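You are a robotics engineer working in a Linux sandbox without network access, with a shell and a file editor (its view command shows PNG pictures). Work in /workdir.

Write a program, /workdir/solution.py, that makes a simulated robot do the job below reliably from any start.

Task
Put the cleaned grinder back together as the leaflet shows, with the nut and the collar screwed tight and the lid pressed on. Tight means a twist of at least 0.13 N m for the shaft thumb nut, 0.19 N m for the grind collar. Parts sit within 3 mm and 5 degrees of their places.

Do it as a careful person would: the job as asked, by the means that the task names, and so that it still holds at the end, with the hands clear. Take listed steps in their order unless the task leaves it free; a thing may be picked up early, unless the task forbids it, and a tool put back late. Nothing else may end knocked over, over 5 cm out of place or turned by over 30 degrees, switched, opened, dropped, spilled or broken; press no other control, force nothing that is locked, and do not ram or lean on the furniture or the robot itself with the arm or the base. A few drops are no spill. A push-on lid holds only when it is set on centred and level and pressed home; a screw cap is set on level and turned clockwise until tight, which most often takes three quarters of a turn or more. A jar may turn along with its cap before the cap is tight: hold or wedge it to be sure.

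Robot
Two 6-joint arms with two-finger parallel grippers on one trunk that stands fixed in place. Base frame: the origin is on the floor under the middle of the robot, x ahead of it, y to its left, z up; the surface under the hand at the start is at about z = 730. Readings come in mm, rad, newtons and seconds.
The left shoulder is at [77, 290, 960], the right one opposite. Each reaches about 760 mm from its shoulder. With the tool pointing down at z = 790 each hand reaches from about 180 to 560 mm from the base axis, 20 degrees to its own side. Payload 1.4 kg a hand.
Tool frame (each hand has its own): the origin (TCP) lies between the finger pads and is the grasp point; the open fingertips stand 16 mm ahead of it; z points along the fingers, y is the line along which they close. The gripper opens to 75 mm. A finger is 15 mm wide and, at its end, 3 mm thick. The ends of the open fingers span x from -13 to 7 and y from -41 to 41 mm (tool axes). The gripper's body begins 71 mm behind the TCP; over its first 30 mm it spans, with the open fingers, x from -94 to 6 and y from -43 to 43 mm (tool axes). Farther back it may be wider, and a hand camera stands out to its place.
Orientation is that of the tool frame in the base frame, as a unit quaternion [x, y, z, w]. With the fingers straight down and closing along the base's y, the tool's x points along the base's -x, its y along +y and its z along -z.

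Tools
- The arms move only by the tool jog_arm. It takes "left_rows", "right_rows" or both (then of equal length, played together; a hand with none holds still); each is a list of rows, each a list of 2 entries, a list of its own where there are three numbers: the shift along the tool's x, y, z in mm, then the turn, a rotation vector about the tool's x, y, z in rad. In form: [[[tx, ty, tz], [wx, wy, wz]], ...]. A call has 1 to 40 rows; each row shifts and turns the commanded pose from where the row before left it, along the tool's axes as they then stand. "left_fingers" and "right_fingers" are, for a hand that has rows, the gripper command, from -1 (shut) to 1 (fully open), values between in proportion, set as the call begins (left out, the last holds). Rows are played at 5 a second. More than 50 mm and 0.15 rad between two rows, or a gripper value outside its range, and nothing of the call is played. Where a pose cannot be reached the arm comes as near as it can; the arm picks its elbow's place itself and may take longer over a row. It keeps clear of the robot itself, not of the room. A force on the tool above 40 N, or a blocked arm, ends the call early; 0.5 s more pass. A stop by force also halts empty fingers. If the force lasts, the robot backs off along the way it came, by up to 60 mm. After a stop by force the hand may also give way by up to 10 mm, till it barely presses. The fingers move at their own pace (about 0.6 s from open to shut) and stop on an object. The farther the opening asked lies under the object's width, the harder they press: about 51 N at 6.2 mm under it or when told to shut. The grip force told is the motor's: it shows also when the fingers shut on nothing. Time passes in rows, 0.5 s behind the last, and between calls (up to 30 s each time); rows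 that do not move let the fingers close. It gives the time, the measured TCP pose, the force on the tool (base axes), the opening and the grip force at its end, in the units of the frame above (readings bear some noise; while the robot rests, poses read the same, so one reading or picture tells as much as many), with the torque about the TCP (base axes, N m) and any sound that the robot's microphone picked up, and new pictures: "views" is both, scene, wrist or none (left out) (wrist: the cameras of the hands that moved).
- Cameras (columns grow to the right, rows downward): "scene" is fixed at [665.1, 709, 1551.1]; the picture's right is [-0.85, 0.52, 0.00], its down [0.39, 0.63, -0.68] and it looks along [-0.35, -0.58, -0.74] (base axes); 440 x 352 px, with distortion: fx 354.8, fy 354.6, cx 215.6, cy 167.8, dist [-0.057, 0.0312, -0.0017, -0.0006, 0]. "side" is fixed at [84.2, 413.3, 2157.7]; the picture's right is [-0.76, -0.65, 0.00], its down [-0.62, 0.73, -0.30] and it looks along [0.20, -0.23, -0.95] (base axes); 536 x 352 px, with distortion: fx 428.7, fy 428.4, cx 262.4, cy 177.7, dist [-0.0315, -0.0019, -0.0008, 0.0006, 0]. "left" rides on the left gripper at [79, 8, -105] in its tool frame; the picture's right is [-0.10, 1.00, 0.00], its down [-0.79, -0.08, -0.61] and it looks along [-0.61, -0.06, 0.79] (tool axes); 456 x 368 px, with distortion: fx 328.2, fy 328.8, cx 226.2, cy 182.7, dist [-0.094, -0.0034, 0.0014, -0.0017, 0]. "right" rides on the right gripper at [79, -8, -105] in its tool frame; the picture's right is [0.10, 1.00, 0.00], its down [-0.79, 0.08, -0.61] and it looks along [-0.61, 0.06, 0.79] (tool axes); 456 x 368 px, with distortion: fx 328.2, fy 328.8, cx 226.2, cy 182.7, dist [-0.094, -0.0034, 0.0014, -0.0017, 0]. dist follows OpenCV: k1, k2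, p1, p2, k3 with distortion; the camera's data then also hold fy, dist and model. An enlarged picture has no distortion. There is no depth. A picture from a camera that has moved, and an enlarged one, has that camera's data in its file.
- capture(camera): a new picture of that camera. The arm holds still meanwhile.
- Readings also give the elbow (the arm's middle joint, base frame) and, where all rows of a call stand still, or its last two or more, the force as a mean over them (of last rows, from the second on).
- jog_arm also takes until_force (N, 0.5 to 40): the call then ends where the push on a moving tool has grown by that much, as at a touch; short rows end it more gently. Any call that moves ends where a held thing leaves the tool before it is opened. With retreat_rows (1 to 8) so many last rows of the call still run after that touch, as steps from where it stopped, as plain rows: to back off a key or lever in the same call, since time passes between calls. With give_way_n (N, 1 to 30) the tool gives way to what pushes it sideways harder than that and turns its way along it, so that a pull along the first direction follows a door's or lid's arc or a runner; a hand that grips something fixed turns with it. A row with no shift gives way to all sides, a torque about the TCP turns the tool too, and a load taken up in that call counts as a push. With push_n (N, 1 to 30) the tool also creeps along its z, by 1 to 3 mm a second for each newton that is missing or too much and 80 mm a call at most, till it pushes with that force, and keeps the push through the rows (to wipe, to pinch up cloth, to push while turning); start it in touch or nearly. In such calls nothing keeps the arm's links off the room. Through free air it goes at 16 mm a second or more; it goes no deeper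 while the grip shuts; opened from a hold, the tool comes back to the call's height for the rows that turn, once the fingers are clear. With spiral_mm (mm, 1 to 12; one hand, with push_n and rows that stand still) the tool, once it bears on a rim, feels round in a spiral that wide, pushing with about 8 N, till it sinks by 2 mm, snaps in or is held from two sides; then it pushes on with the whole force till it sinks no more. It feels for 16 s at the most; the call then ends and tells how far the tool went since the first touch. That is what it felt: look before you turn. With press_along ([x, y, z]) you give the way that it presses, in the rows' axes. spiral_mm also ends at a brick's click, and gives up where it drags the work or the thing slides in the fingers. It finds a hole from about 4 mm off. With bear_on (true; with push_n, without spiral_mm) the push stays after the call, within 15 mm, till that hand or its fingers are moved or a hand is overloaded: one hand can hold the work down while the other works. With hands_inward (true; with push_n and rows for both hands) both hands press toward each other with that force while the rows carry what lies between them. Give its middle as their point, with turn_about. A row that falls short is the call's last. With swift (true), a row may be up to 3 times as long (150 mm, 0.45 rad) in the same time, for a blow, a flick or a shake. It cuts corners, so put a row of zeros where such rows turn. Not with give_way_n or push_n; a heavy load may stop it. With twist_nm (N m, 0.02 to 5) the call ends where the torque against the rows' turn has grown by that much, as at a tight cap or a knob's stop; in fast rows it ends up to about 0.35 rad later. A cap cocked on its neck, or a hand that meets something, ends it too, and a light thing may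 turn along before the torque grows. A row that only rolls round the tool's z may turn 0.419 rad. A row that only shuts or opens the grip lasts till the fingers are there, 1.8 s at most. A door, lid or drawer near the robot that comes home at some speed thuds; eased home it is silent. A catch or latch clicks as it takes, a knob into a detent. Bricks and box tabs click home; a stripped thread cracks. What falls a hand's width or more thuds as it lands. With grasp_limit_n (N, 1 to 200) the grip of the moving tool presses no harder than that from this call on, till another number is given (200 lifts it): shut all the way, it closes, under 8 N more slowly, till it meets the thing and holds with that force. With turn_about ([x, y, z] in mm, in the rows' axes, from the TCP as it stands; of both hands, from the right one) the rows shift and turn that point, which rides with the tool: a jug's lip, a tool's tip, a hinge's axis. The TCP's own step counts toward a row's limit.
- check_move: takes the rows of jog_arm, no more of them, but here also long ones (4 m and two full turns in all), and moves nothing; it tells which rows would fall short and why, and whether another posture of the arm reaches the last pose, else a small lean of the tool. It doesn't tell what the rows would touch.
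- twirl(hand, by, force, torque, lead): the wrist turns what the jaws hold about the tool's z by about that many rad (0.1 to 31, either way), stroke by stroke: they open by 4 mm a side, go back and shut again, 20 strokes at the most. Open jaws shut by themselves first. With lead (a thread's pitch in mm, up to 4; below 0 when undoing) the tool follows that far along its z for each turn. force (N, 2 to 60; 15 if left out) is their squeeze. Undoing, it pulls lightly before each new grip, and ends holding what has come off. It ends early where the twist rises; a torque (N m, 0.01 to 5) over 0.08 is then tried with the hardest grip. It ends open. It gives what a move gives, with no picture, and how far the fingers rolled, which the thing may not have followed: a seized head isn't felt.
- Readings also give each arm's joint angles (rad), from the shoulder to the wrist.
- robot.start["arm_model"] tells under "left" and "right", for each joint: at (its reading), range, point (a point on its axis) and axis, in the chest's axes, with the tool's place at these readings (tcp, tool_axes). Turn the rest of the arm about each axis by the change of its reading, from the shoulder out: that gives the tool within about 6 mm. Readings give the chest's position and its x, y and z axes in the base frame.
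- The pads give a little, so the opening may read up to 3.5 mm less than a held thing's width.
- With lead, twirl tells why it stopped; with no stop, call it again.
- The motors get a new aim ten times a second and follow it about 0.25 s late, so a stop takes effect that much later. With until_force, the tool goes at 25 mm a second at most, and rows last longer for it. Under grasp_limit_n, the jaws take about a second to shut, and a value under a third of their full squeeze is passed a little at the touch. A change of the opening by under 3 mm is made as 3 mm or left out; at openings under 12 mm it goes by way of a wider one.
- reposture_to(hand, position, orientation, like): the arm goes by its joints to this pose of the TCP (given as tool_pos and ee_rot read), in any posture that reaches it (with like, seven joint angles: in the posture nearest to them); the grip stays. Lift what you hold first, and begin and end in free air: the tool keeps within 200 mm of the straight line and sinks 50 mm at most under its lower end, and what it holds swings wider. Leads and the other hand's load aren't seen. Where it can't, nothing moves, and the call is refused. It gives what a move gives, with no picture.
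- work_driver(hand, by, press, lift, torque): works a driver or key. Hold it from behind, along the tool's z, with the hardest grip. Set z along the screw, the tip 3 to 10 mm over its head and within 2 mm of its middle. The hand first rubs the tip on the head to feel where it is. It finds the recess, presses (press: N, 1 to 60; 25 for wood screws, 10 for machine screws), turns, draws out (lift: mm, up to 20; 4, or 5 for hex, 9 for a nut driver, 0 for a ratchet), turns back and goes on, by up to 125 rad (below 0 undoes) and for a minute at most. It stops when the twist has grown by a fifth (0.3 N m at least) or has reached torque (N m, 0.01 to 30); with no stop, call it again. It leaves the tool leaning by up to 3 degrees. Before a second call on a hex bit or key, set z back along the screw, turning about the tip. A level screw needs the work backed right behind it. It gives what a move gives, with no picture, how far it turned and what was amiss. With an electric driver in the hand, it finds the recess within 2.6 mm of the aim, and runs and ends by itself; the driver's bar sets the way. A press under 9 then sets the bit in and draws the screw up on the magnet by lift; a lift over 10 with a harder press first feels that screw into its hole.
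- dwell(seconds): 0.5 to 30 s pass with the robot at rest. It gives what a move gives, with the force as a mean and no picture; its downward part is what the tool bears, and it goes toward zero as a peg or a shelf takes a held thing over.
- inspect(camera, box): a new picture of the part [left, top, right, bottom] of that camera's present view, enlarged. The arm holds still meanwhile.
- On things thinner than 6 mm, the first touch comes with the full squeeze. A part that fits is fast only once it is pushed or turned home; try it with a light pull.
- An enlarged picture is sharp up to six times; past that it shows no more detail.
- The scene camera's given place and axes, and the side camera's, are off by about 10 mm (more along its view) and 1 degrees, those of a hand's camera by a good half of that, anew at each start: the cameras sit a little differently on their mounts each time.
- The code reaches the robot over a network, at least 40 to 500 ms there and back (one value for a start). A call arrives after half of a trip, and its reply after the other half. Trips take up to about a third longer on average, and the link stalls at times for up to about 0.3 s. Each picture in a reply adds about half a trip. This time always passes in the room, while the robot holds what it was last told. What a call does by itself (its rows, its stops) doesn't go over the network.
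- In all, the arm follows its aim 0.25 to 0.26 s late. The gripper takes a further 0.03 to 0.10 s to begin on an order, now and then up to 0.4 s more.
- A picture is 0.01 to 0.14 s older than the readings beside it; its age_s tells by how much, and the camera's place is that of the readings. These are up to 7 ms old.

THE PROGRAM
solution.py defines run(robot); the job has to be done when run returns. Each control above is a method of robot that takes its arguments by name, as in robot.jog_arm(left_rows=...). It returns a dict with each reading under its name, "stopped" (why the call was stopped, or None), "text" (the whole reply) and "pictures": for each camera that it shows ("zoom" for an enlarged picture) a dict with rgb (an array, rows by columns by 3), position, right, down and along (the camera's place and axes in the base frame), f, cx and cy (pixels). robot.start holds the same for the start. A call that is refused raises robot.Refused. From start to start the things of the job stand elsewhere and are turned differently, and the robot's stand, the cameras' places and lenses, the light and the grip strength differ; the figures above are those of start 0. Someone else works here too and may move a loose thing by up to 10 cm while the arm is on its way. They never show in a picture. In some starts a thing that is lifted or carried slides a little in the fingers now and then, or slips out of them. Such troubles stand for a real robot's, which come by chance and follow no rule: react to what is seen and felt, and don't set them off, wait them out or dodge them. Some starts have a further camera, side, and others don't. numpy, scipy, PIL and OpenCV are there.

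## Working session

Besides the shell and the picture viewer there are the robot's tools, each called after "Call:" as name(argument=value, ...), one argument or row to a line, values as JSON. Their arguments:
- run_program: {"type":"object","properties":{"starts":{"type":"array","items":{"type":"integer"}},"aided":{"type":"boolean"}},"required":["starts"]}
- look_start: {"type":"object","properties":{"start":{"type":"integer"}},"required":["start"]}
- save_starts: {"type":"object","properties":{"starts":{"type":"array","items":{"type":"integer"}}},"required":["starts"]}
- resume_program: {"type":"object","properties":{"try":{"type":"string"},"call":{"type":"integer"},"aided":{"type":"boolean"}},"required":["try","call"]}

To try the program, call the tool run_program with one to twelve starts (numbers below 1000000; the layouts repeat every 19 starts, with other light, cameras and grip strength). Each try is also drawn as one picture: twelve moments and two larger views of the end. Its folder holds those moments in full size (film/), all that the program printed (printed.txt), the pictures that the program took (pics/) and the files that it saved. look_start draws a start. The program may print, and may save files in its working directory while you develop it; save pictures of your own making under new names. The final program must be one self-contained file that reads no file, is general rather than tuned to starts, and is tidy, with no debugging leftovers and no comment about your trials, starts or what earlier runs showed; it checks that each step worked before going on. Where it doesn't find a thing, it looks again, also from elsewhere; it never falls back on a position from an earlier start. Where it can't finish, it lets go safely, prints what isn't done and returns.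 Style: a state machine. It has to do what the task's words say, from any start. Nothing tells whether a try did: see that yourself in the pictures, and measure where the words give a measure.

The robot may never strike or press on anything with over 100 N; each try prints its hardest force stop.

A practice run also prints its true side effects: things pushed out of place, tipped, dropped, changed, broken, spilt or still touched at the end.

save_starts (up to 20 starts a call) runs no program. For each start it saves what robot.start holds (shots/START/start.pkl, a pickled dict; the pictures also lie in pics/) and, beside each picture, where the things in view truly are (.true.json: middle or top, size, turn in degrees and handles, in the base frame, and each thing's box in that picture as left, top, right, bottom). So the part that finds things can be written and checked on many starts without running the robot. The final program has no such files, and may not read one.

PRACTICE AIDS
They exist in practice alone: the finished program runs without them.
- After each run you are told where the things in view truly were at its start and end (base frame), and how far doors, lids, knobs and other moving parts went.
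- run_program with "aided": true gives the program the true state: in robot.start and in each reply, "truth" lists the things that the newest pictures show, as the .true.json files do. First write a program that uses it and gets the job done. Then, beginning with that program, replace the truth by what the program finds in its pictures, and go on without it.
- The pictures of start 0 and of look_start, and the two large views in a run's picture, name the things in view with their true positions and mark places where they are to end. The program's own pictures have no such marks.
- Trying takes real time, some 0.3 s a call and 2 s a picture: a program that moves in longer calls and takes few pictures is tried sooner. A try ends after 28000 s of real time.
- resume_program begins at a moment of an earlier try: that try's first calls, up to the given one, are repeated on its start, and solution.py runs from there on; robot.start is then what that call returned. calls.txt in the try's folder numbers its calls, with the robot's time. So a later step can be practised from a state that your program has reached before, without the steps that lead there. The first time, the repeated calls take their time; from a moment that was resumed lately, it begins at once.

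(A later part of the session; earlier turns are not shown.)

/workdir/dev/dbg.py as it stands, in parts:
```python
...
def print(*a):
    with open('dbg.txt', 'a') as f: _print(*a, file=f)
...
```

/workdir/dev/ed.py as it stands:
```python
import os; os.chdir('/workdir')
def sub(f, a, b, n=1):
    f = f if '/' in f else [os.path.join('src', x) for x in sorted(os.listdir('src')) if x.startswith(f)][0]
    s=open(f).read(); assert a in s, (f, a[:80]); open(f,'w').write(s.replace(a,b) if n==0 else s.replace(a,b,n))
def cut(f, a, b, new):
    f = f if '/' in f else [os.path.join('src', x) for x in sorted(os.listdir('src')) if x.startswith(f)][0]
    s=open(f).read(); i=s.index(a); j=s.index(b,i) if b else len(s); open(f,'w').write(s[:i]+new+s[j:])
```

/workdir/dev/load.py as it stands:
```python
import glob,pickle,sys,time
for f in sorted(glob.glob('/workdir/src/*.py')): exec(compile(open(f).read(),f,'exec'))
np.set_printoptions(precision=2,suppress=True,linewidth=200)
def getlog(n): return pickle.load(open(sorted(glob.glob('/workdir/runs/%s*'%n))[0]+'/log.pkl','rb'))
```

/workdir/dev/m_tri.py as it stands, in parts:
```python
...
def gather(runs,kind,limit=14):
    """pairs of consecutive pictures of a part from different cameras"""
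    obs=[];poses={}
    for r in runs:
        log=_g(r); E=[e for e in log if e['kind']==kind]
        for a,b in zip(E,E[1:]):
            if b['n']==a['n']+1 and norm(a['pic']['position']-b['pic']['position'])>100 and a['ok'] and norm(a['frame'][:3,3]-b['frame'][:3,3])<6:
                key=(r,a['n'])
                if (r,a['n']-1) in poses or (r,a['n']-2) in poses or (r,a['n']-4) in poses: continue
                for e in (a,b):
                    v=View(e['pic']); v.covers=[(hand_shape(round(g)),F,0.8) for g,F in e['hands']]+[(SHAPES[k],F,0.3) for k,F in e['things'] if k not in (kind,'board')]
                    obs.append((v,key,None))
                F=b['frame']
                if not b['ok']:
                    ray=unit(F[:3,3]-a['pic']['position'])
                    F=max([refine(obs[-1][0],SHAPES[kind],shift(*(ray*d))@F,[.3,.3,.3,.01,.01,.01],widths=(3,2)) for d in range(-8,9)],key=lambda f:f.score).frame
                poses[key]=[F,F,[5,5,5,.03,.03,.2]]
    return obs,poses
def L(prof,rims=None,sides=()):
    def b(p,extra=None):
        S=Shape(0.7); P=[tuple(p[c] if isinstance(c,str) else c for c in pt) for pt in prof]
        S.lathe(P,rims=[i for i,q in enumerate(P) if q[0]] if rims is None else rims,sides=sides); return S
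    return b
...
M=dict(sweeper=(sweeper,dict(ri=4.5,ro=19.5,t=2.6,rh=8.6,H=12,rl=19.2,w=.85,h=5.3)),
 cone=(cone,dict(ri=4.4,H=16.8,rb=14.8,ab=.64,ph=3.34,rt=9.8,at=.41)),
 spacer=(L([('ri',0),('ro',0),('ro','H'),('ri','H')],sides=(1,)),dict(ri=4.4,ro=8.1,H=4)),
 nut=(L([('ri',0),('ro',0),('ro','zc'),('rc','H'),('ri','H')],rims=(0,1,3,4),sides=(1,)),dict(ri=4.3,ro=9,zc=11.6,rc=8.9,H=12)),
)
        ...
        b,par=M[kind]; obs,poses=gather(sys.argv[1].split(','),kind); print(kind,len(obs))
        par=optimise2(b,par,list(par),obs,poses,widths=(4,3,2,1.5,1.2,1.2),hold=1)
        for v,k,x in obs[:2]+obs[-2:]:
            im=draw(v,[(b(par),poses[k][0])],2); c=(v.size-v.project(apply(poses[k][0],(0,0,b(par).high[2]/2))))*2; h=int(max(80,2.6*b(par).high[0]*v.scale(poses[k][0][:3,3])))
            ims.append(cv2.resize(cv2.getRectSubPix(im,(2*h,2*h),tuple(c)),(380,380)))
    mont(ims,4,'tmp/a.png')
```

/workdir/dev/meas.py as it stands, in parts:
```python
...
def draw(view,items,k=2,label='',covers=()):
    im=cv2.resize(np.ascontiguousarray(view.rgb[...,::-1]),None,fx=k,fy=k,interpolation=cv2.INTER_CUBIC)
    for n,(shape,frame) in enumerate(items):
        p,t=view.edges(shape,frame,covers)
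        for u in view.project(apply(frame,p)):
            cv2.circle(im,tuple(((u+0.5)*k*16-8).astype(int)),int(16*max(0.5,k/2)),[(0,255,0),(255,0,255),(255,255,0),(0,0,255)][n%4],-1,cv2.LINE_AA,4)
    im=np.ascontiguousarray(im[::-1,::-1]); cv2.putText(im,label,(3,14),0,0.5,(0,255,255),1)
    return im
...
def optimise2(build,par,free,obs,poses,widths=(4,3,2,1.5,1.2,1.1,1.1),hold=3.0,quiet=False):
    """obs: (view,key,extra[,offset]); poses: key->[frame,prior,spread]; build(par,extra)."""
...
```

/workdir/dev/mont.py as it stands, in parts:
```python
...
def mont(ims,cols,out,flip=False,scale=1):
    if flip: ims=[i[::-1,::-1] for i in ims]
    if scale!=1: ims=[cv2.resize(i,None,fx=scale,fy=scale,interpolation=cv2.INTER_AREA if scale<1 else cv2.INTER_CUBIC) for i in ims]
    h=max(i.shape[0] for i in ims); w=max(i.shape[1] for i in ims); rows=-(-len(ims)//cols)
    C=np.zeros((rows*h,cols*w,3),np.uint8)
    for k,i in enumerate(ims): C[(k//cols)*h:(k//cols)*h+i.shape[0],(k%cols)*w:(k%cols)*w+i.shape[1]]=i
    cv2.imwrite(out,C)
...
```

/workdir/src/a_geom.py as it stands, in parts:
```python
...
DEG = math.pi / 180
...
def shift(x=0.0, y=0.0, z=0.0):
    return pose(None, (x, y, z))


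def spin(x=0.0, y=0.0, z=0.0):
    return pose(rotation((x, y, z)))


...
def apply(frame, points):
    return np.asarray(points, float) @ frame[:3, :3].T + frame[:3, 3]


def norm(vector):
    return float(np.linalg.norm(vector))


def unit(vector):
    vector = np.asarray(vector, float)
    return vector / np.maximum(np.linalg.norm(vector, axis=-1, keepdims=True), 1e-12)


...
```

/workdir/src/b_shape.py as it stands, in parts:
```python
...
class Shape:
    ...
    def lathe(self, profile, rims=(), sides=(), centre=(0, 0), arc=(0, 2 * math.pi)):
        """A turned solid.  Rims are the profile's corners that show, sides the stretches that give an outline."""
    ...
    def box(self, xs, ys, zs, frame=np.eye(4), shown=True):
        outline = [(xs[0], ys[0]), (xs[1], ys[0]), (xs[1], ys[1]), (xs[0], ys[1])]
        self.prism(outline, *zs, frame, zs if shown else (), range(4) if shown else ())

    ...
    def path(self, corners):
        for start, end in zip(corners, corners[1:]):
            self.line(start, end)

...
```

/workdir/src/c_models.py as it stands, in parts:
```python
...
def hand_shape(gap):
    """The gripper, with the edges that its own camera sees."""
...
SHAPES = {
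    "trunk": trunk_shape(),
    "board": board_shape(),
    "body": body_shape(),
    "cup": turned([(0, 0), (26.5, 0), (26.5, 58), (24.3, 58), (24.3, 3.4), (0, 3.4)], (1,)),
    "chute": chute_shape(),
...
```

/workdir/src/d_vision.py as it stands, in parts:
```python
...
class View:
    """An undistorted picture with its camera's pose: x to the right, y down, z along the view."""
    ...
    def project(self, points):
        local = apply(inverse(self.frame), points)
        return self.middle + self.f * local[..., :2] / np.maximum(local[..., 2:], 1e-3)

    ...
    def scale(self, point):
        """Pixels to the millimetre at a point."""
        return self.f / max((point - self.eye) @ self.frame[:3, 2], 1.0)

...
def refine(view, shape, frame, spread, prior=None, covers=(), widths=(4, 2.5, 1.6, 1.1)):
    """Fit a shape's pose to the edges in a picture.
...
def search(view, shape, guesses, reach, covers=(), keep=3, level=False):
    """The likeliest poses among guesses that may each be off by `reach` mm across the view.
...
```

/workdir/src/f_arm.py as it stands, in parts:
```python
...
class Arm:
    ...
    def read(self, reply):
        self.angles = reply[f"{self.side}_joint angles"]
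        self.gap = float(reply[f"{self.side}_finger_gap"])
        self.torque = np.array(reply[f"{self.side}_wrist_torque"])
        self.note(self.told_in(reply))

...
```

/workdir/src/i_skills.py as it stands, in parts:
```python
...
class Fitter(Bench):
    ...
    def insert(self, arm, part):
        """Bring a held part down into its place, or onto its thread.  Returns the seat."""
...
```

View /workdir/tmp/a.png

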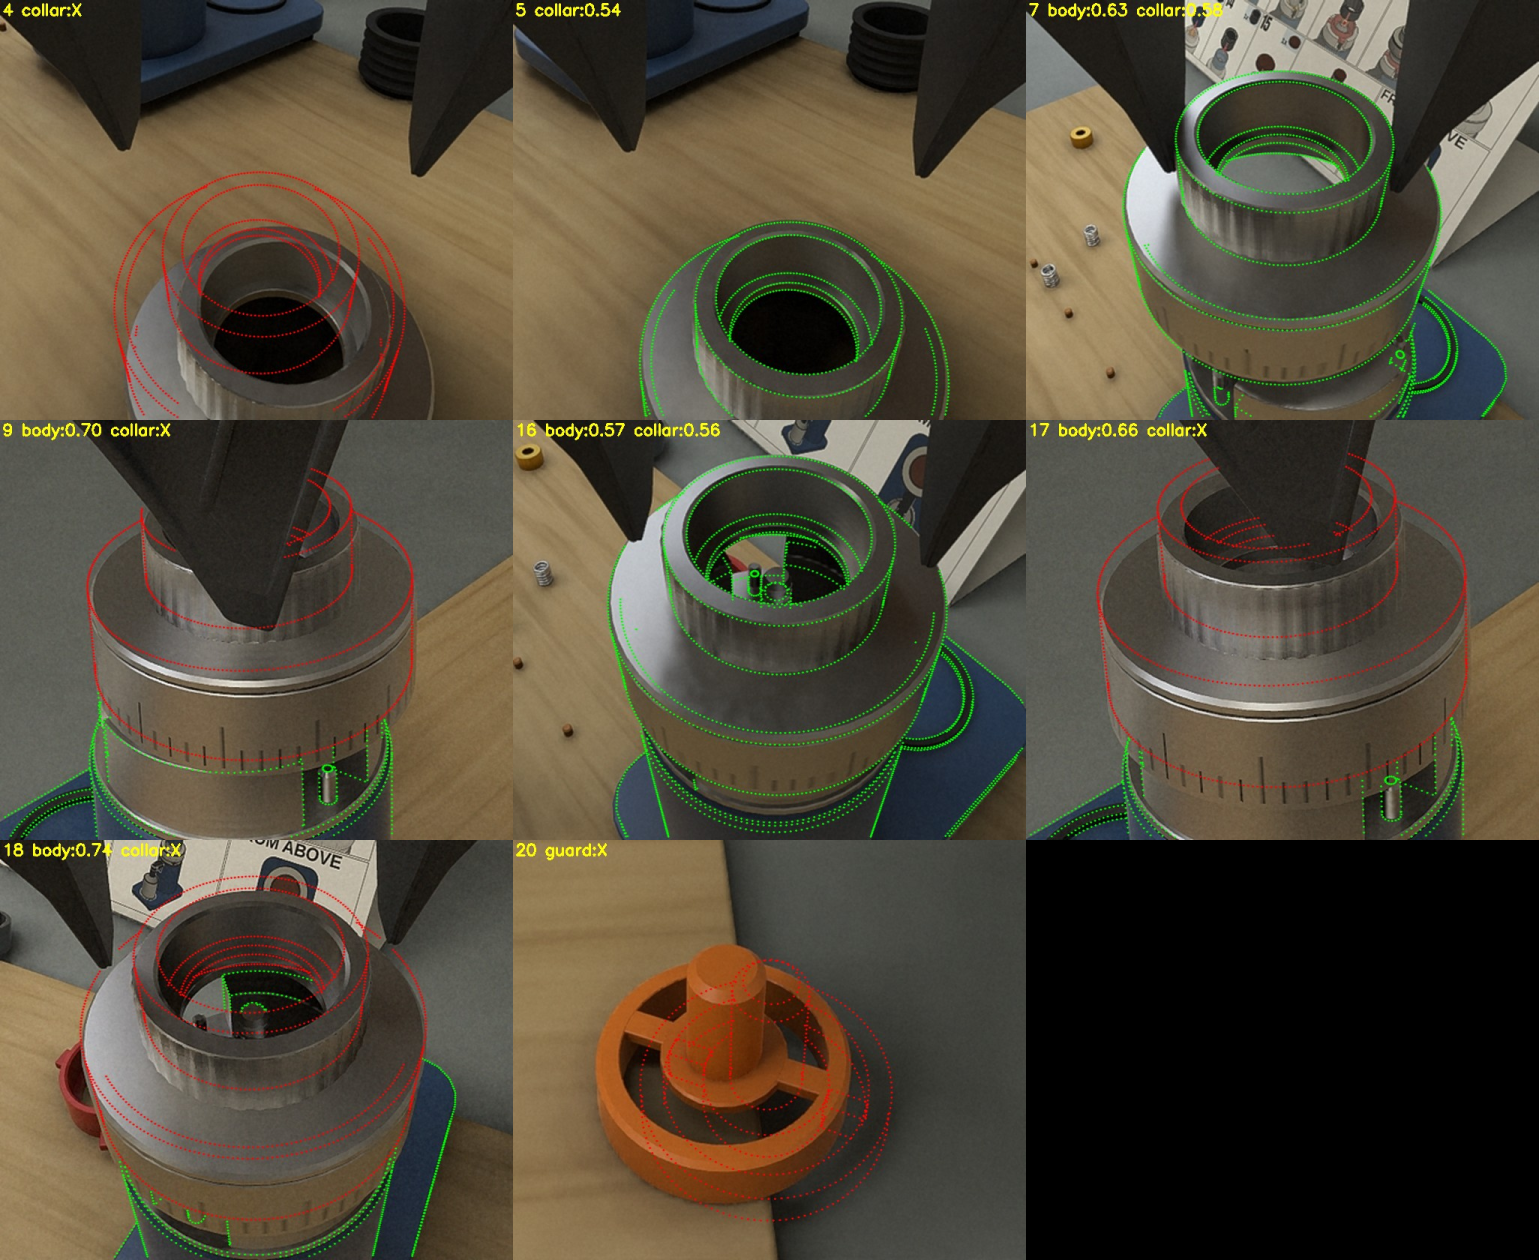

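```bash
cd /workdir; cat > tmp/p.py <<'E'
exec(open('/workdir/dev/load.py').read())
sys.path.insert(0,'/workdir/dev'); from mont import mont
log=getlog('030_start13'); ims=[]
for n in (17,18):
    e=[e for e in log if e['n']==n][0]
    ims.append(cv2.resize(np.ascontiguousarray(e['pic']['rgb'][::-1,::-1,::-1]),None,fx=2,fy=2,interpolation=cv2.INTER_CUBIC))
cv2.imwrite('tmp/a.png',np.hstack(ims))
E
python3 tmp/p.py; cat dev/m_parts.py; ls runs | head -20
```

```text
exec(open('/workdir/dev/meas.py').read())
def L(prof,rims=None,sides=()):
    def b(p,extra=None):
        S=Shape(1.0); P=[tuple(p[c] if isinstance(c,str) else c for c in pt) for pt in prof]
        S.lathe(P,rims=[i for i,q in enumerate(P) if q[0]] if rims is None else rims,sides=sides); return S
    return b
def carrier(p,extra=None):
    S=L([('r2',0),('ro',0),('ro','zc'),('rc',24),('rd',24),('ri','zd'),('ri','zs'),('r2','zs')],sides=(1,))(p)
    for k,a in enumerate((0,120,240)): S.box((p['ro']-0.5,p['rl']),(-p['w%d'%k],p['w%d'%k]),(p['l0'],p['l1']),spin(z=a*DEG))
    return S
def sweeper(p,extra=None):
    S=L([('ri',0),(19.5,0),(19.5,'t'),('rh','t'),('rh',12),('ri',12)],sides=(3,))(p)
    for a in (0,120,240): S.box((p['rh'],p['rl']),(-p['w'],p['w']),(p['t'],p['h']),spin(z=a*DEG))
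    return S
def guard(p,extra=None):
    S=L([('ri',0),(21.5,0),(21.5,'t'),('ri','t')])(p)
    S.lathe([(0,0),(p['rh'],0),(p['rh'],p['t']),(p['rs'],p['t']),(p['rs'],p['zc']),(p['rc'],30),(0,30)],rims=(1,2,3,4,5),sides=(3,))
    for a in (0,180): S.box((p['rh'],p['ri']),(-p['w'],p['w']),(0,p['t']),spin(z=a*DEG))
    return S
M={'catch cup':(L([(0,0),(26.5,0),(26.5,'zc'),('rc',58),('ri',58),('ri','zf'),(0,'zf')],sides=(1,)),dict(zc=57.3,rc=25.8,ri=24,zf=3),[(8,1),(8,3)]),
'red burr carrier':(carrier,dict(r2=21,ro=28.5,zc=23,rc=27.5,rd=25,ri=24,zd=23,zs=8,rl=38.5,w0=6,w1=6,w2=6,l0=12,l1=17),[(8,5),(8,7)]),
'ring burr':(L([('rb',0),(23.5,0),(23.5,'zc'),('rc',22),('ri',22)],rims=(1,2,3,4),sides=(1,)),dict(rb=17,zc=21.5,rc=23,ri=20),[(8,9),(8,11)]),
'white spacer':(L([('ri',0),(8,0),(8,'zc'),('rc',4),('rd',4),('ri','zc')],sides=(1,)),dict(ri=4.3,zc=3.3,rc=7.3,rd=5),[(8,13),(8,15)]),
'cone burr':(L([('ri',0),('rb',0),('rb','zb'),('rt',17),('ri',17)],sides=(2,)),dict(ri=4.3,rb=14.3,zb=2,rt=9),[(8,17),(8,19)]),
'shaft thumb nut':(L([('ri',0),(9,0),(9,'zc'),('rc',12),('ri',12)],sides=(1,)),dict(ri=4.3,zc=11.4,rc=8.4),[(8,21),(8,23)]),
'brass sweeper':(sweeper,dict(ri=4.3,t=2.5,rh=8.5,rl=19,w=1,h=5),[(8,25),(9,11),(9,13)]),
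'carrier spring':(L([('ri',0),(4.5,0),(4.5,14),('ri',14)],sides=(1,)),dict(ri=3),[(9,15),(9,17)]),
'grind collar':(L([(40.5,0),(43.5,0),(43.5,'zc'),('rc','z1'),('rn','z1'),('rn',45),('ri',45),('ri','zs'),('r2','zs'),('r2','z2'),(40.5,'z2')],sides=(1,4)),dict(zc=26,rc=42.5,z1=27,rn=26,ri=21.8,zs=35,r2=18,z2=24),[(8,77),(8,79),(9,59)]),
'orange bean guard':(guard,dict(ri=17.5,t=6,rh=10.5,rs=6,zc=28.5,rc=4.5,w=2),[(9,51),(9,53)]),
'blue hopper':(L([('r2',0),(28.5,0),(28.5,'zc'),('rc',36),('ri',36),('ri','z1'),('r1','z2'),('r1','z3'),('r2','z3')],sides=(1,)),dict(r2=26,zc=35.3,rc=28,ri=26,z1=26,r1=19,z2=16,z3=11),[(8,83),(9,55),(9,57)]),
'rubber bellows':(L([('ri',0),('rb',0),('rb','zb'),('r1','zb'),('r1','z1'),(28,'z1'),(28,38),('ri',38)],rims=(0,1,5,6,7),sides=(3,)),dict(ri=22.5,rb=25,zb=7,r1=27.5,z1=32),[(8,87),(8,89)]),
}
if __name__=='__main__':
    logs={8:getlog(8),9:getlog(9)}; ims=[]; out={}
    for name in (sys.argv[1:] or M):
        b,par,pics=M[name]; S=b(par); obs=[]; poses={}
        for n,i in pics:
            e=logs[n][i]; v=View(e['pic'])
            ts=[t for t in logs[n][i-1]['truth']+e['truth'] if t['name']==name]; t=min(ts,key=lambda t:norm(v.project(np.array(t['centre']))-v.size/2))
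            F=shift(*t['centre'])@shift(z=-t['size'][2]/2); yaws=range(0,360,10) if name in ('red burr carrier','brass sweeper','orange bean guard') else [0]
            g=search(v,S,[shift(*(unit(F[:3,3]-v.eye)*d))@F@spin(z=y*DEG) for d in (-20,-10,0,10,20) for y in yaws],30,keep=5)
            f=max([refine(v,S,x,[20,20,20,.05,.05,.2],widths=(8,5,3,2)) for x in g],key=lambda f:f.score)
            obs.append((v,(n,i),None)); poses[n,i]=[f.frame,f.frame,[20,20,20,.05,.05,.2]]
        print(name); par=optimise2(b,par,list(par),obs,poses,widths=(8,6,5,4,3,2,2,1.5),hold=2); out[name]=par
        for v,k,x in obs: ims.append(draw(v,[(b(par),poses[k][0])],1))
    mont(ims,5,'tmp/a.png',False,0.85)
002_start2
003_start0
004_start0
005_start11
006_start11
007_start7
008_start7
009_start4
010_start11
010_start18
011_start7
012_start11
013_start11
014_start11
015_start11
015_start6
016_start11
016_start7
017_start11
018_start11
```

View /workdir/tmp/a.png

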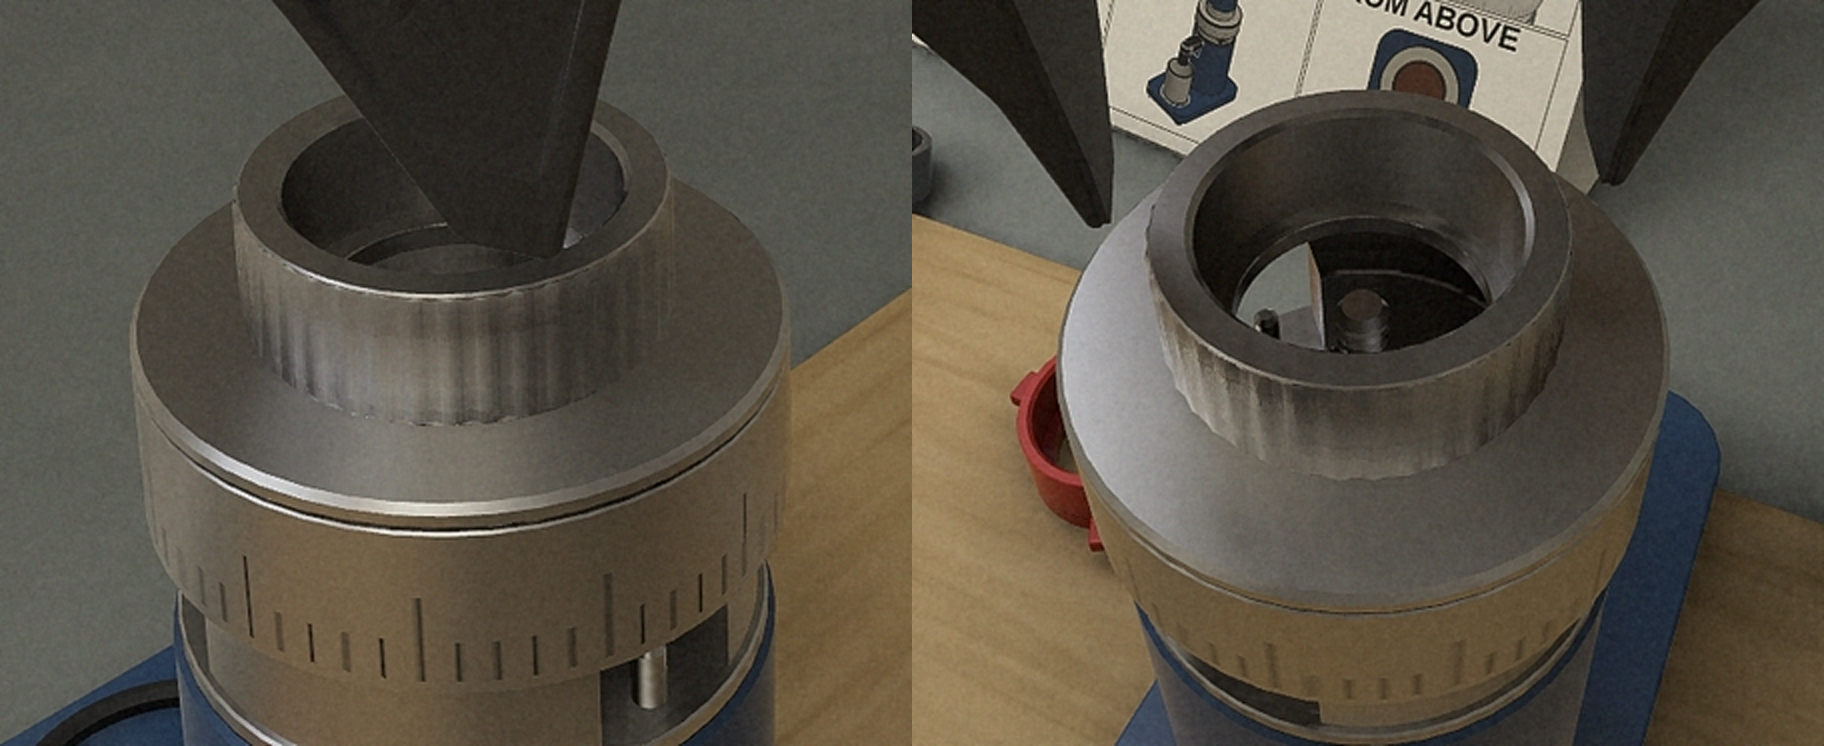

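```bash
cd /workdir; python3 - <<'E'
exec(open('/workdir/dev/ed.py').read())
sub('dev/m_tri.py',"M=dict(","""M=dict(collar=(L([(40.5,0),('ro',0),('ro','zg'),('ro','zc'),('rc','z1'),('rn','z1'),('rn','H'),('rj','H'),('ri','zj'),('ri','zs'),('r2','zs'),('r2','z2'),(40.5,'z2')],rims=(1,2,3,4,5,6,7,8,10,11),sides=(1,5)),dict(ro=44,zg=23.5,zc=27,rc=43,z1=28,rn=28.7,H=45,rj=23.2,ri=22.4,zj=44.2,zs=28,r2=19.3,z2=25)),
 """)
sub('dev/m_tri.py',"widths=(4,3,2,1.5,1.2,1.2),hold=1)","widths=(7,6,5,4,3,2,1.5,1.2,1.2),hold=1)")
sub('dev/m_tri.py',"                poses[key]=[F,F,[5,5,5,.03,.03,.2]]","                poses[key]=[F,F,[5,5,5,.03,.03,.2]]\n                if kind=='collar': F=shift(*(unit(F[:3,3]-a['pic']['position'])*6))@b['frame']; poses[key][:2]=F,F")
sub('dev/m_tri.py',"(380,380)","(600,600)"); sub('dev/m_tri.py',"2.6*b(par)","1.5*b(par)"); sub('dev/m_tri.py',"mont(ims,4","mont(ims,2 if len(ims)==4 else 4")
E
python3 dev/m_tri.py 030_start13 collar
```

```text
collar 4
scores [0.56 0.25 0.55 0.22]
ro=43.79(0.02) zg=22.07(0.05) zc=25.17(0.05) rc=43.53(0.02) z1=26.41(0.05) rn=28.54(0.02) H=44.54(0.05) rj=23.50(0.02) ri=23.67(0.02) zj=44.98(0.05) zs=28.54(0.10) r2=18.83(0.07) z2=25.38(0.10)
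```

View /workdir/tmp/a.png

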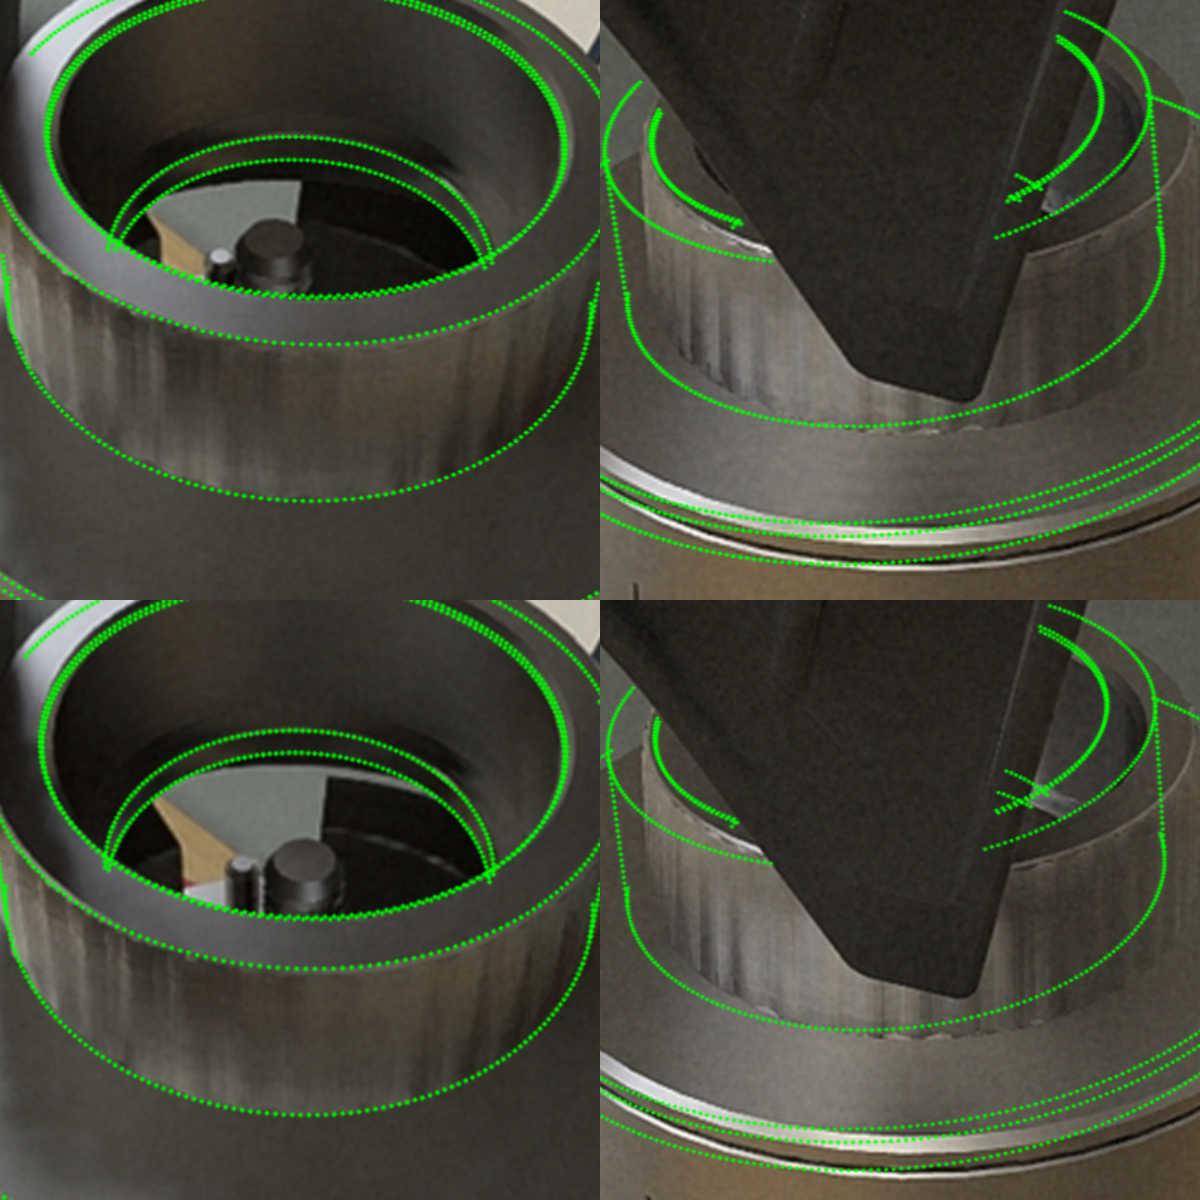

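```bash
cd /workdir; cat > dev/m_one.py <<'E'
# shape ratios from single pictures (own pose each), then scale from the crossing of rays
__name__='x'; exec(open('/workdir/dev/m_tri.py').read())
M['guard']=(None,None)
def guard(p,extra=None):
    S=L([('ri',0),('ro',0),('ro','tc'),('rd','t'),('ri','t')],rims=(0,1,2,3,4),sides=(1,))(p)
    S.lathe([(0,p['h0']),(p['rh'],p['h0']),(p['rh'],p['h1']),(p['rs'],p['h1']),(p['rs'],p['zc']),(p['rc'],p['H']),(0,p['H'])],rims=(1,2,3,4,5),sides=(3,))
    for a in (0,180): S.box((p['rh'],p['ri']),(-p['w'],p['w']),(p['s0'],p['s1']),spin(z=a*DEG))
    return S
M['guard']=(guard,dict(ri=17.3,ro=21.5,tc=9,rd=20.7,t=10,h0=3,h1=6,rh=10.6,rs=6.2,zc=28,rc=4.5,H=30,w=1.9,s0=3,s1=6))
M['collar']=(M['collar'][0],dict(ro=43.5,zg=22.5,zc=25.3,rc=42.5,z1=26.3,rn=27.9,H=45,rj=23,ri=22.2,zj=44.2,zs=27,r2=18.8,z2=23.5))
def views(spec,kind):
    out=[]
    for s in spec.split(';'):
        r,ns=s.split(':'); log=_g(r)
        for n in map(int,ns.split(',')):
            e=[e for e in log if e['n']==n and e['kind']==kind][0]; v=View(e['pic'])
            v.covers=[(hand_shape(round(g)),F,1.5) for g,F in e['hands']]+[(SHAPES[k],F,0.3) for k,F in e['things'] if k not in (kind,'board','body')]
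            out.append((v,(r,n),e))
    return out
def solve(kind,V,fixed,tilt=0.03,yaws=(0,),par=None):
    b,p0=M[kind]; par=par or p0; S=b(par); obs=[];poses={}
    for v,k,e in V:
        F=e['frame']; c=np.array([0,0,S.high[2]/2]); T=[(0,0)] if tilt<.1 else [(a,c_) for a in (-.4,-.2,0,.2,.4) for c_ in (-.4,-.2,0,.2,.4)]
        g=search(v,S,[shift(*(unit(F[:3,3]-v.eye)*d))@F@shift(*c)@spin(*t)@spin(z=y)@shift(*-c) for d in (-8,0,8) for t in T for y in yaws],15,keep=6)
        f=max([refine(v,S,x,[20,20,20,tilt,tilt,.2],widths=(6,4,3,2)) for x in g],key=lambda f:f.score)
        obs.append((v,k,None)); poses[k]=[f.frame,f.frame,[20,20,20,.05,.05,.2]]
    par=optimise2(b,par,[k for k in par if k not in fixed],obs,poses,widths=(5,4,3,2,2,1.5,1.2),hold=1.5)
    S=b(par); c=np.array([0,0,S.high[2]/2])
    for (v,k,_),(w,l,_) in zip(obs,obs[1:]):
        if k[0]==l[0] and l[1]==k[1]+1 and norm(v.eye-w.eye)>100:
            a,d=apply(poses[k][0],c)-v.eye,apply(poses[l][0],c)-w.eye
            s=np.linalg.lstsq(np.c_[a,-d],w.eye-v.eye,rcond=None)[0]; print(k,l,'scales',np.round(s,3).tolist(),'miss',norm(v.eye+s[0]*a-w.eye-s[1]*d).__round__(2))
    ims=[]
    for v,k,x in obs[:8]:
        im=draw(v,[(S,poses[k][0])],2); cc=(v.size-v.project(apply(poses[k][0],c)))*2; h=int(max(80,2.7*S.high[0]*v.scale(poses[k][0][:3,3])))
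        ims.append(cv2.resize(cv2.getRectSubPix(im,(2*h,2*h),tuple(cc)),(520,520)))
    mont(ims,3,'tmp/a.png'); return par
E
cat > tmp/p.py <<'E'
exec(open('/workdir/dev/m_one.py').read())
solve('collar',views('030_start13:8,9,16,17,18,5,6,14,15','collar'),('ro',))
E
python3 tmp/p.py
```

```text
scores [0.79 0.75 0.77 0.73 0.8  0.76 0.74 0.77 0.73]
zg=22.89(0.03) zc=24.98(0.03) rc=42.54(0.01) z1=26.09(0.03) rn=27.95(0.01) H=44.46(0.03) rj=23.24(0.01) ri=22.32(0.01) zj=43.41(0.03) zs=25.93(0.05) r2=18.70(0.03) z2=22.85(0.05)
('030_start13', 8) ('030_start13', 9) scales [1.015, 1.008] miss 3.76
('030_start13', 16) ('030_start13', 17) scales [1.023, 1.011] miss 3.95
('030_start13', 17) ('030_start13', 18) scales [1.013, 1.019] miss 0.25
('030_start13', 14) ('030_start13', 15) scales [1.018, 1.008] miss 3.67
```

View /workdir/tmp/a.png

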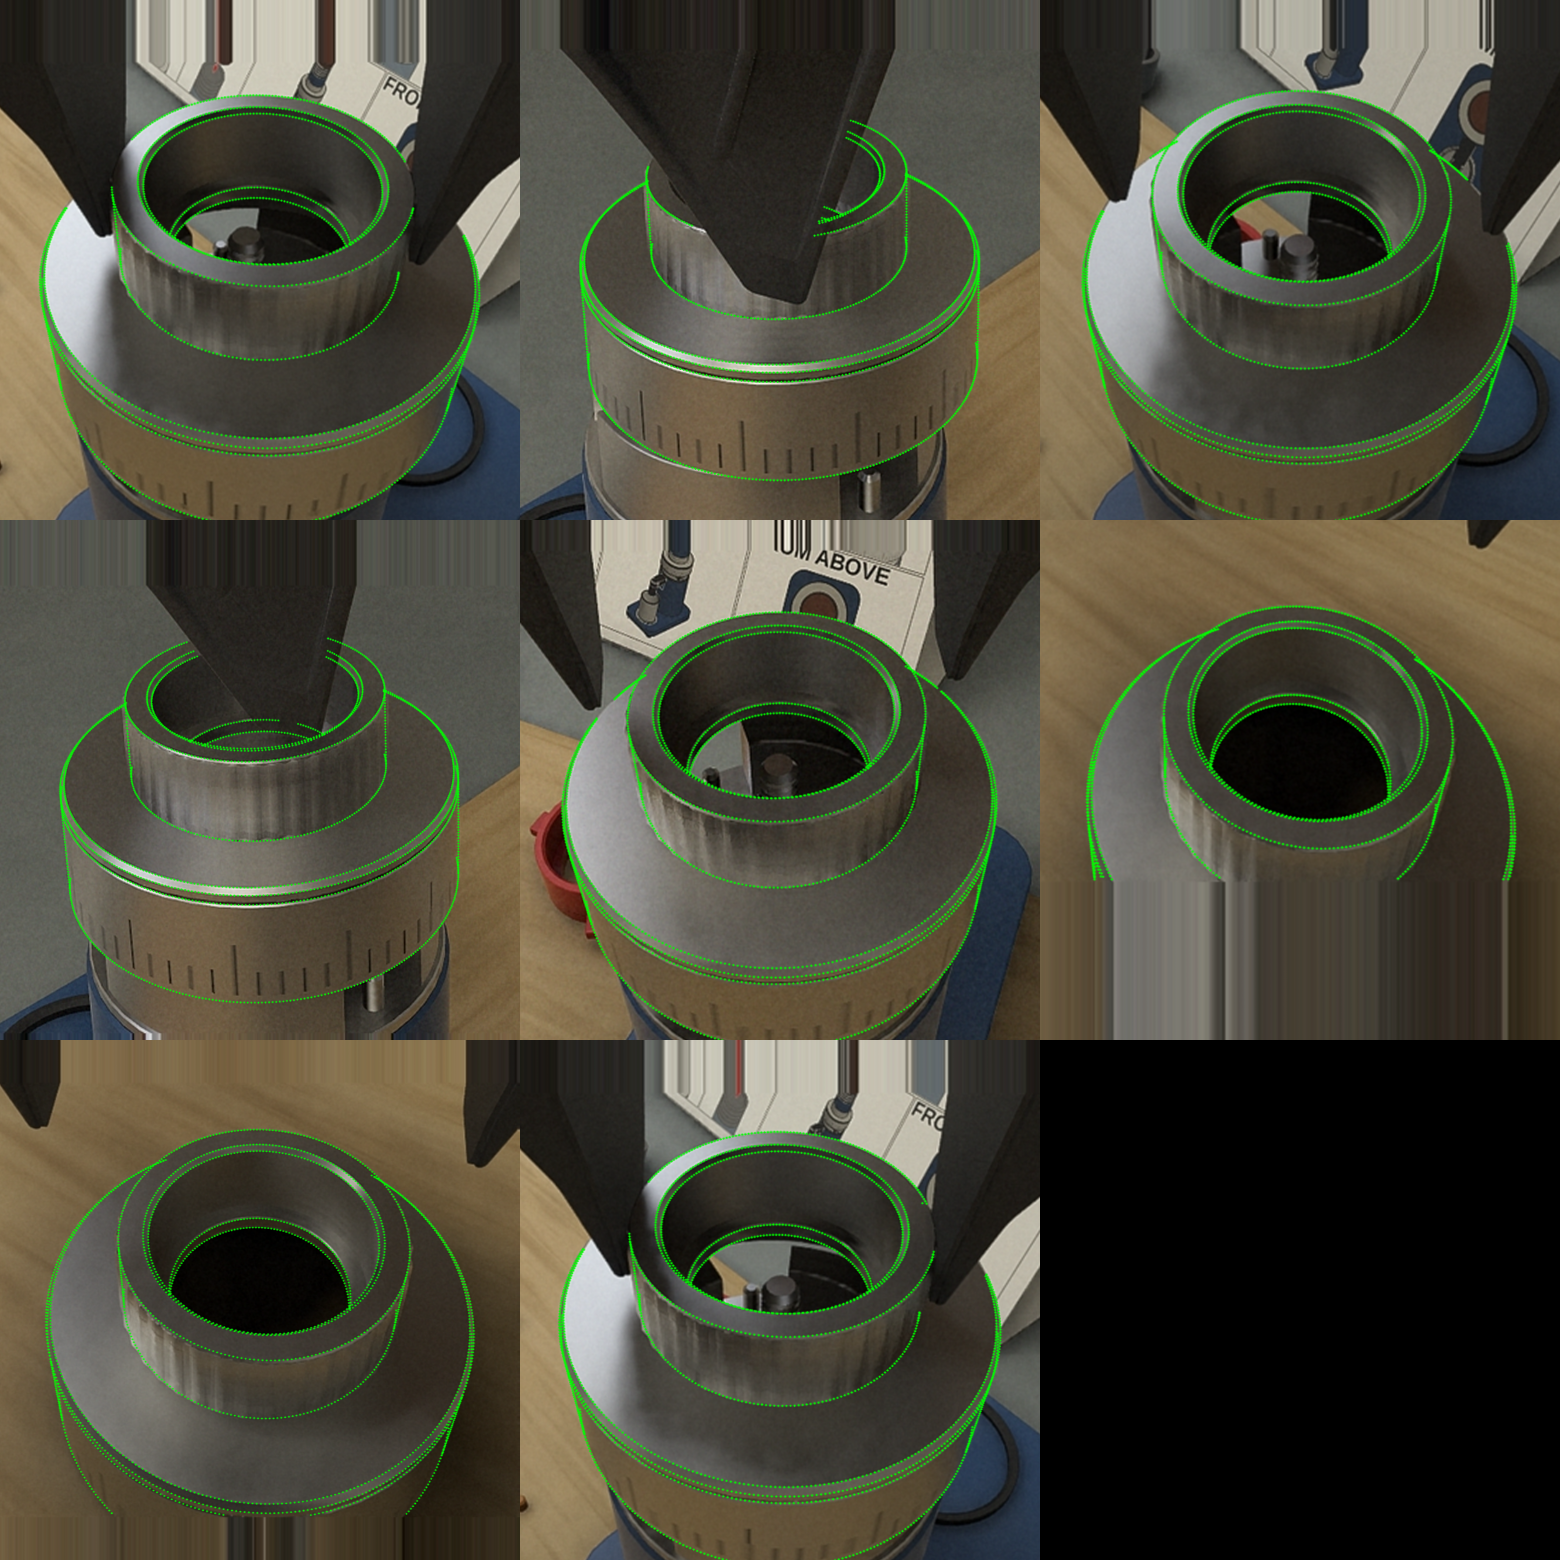

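```bash
cd /workdir; cat > tmp/p.py <<'E'
exec(open('/workdir/dev/m_one.py').read())
V=views('030_start13:20,21,22','guard')[:1]
log=_g('009')
for i in (51,53):
    e=log[i]; v=View(e['pic']); t=[t for t in log[i-1]['truth']+e['truth'] if 'guard' in t['name']][0]; print(t)
    V.append((v,('009',i),dict(frame=shift(*t['centre'])@shift(z=-15))))
solve('guard',V,('ro',),tilt=.3,yaws=np.arange(0,180,15)*DEG)
E
python3 tmp/p.py
```

```text
{'name': 'orange bean guard', 'centre': [447.0, -292.0, 755.0], 'size': [43.0, 43.0, 30.0], 'yaw': 88.0, 'tilt': 0, 'foot_top_z': [740.0, 770.0]}
{'name': 'orange bean guard', 'centre': [447.0, -292.0, 755.0], 'size': [43.0, 43.0, 30.0], 'yaw': 88.0, 'tilt': 0, 'foot_top_z': [740.0, 770.0]}
scores [0.66 0.65 0.63]
ri=17.55(0.02) tc=8.50(0.05) rd=21.46(0.02) t=8.83(0.05) h0=2.65(0.16) h1=6.69(0.07) rh=10.32(0.03) rs=6.33(0.01) zc=27.44(0.08) rc=4.87(0.03) H=29.00(0.08) w=1.65(0.05) s0=2.07(0.22) s1=6.71(0.10)
```

View /workdir/tmp/a.png

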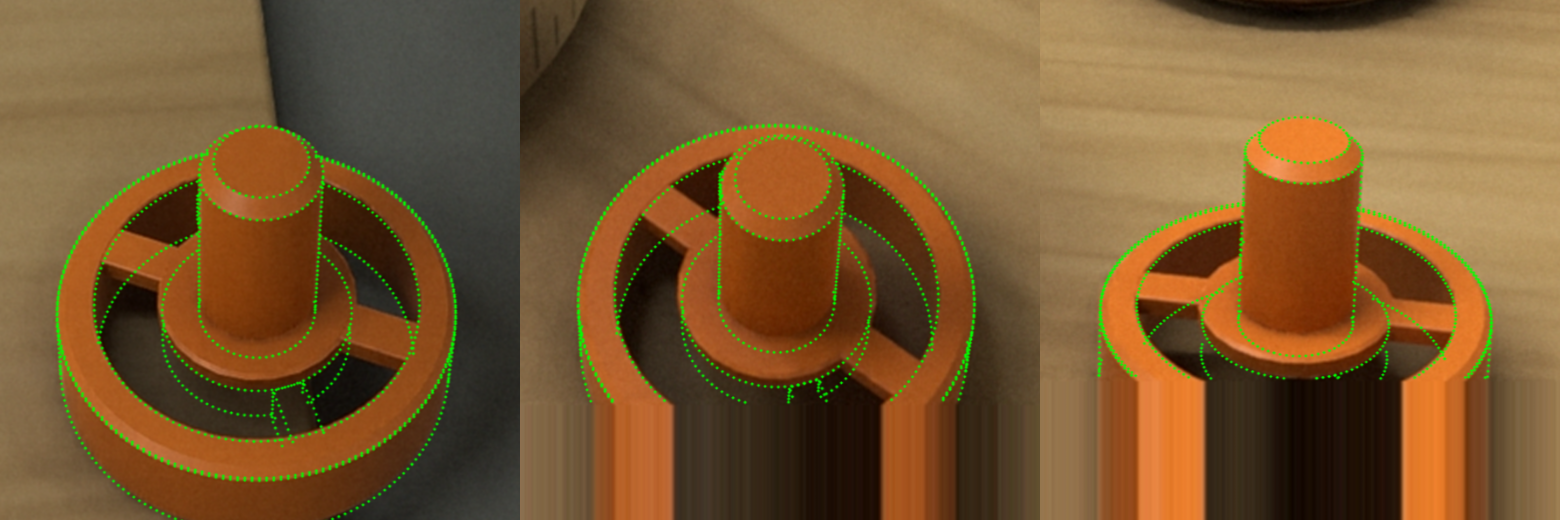

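```bash
cd /workdir; sed -i "s/dict(ri=17.3,ro=21.5,tc=9,rd=20.7,t=10,h0=3,h1=6,rh=10.6,rs=6.2,zc=28,rc=4.5,H=30,w=1.9,s0=3,s1=6)/dict(ri=17.5,ro=21.5,tc=10,rd=20.5,t=11,h0=8.5,h1=11,rh=10.3,rs=6.3,zc=28.4,rc=4.8,H=30,w=2.2,s0=8.5,s1=11)/; s/h=int(max(80,2.7\*/h=int(max(80,3.0*/" dev/m_one.py; python3 tmp/p.py | tail -2
```

```text
scores [0.7 0.7 0.7]
ri=17.56(0.02) tc=8.53(0.05) rd=21.23(0.02) t=9.14(0.05) h0=7.49(0.07) h1=9.12(0.06) rh=10.81(0.02) rs=6.32(0.01) zc=27.44(0.07) rc=4.88(0.03) H=29.02(0.07) w=2.50(0.03) s0=7.29(0.09) s1=9.19(0.06)
```

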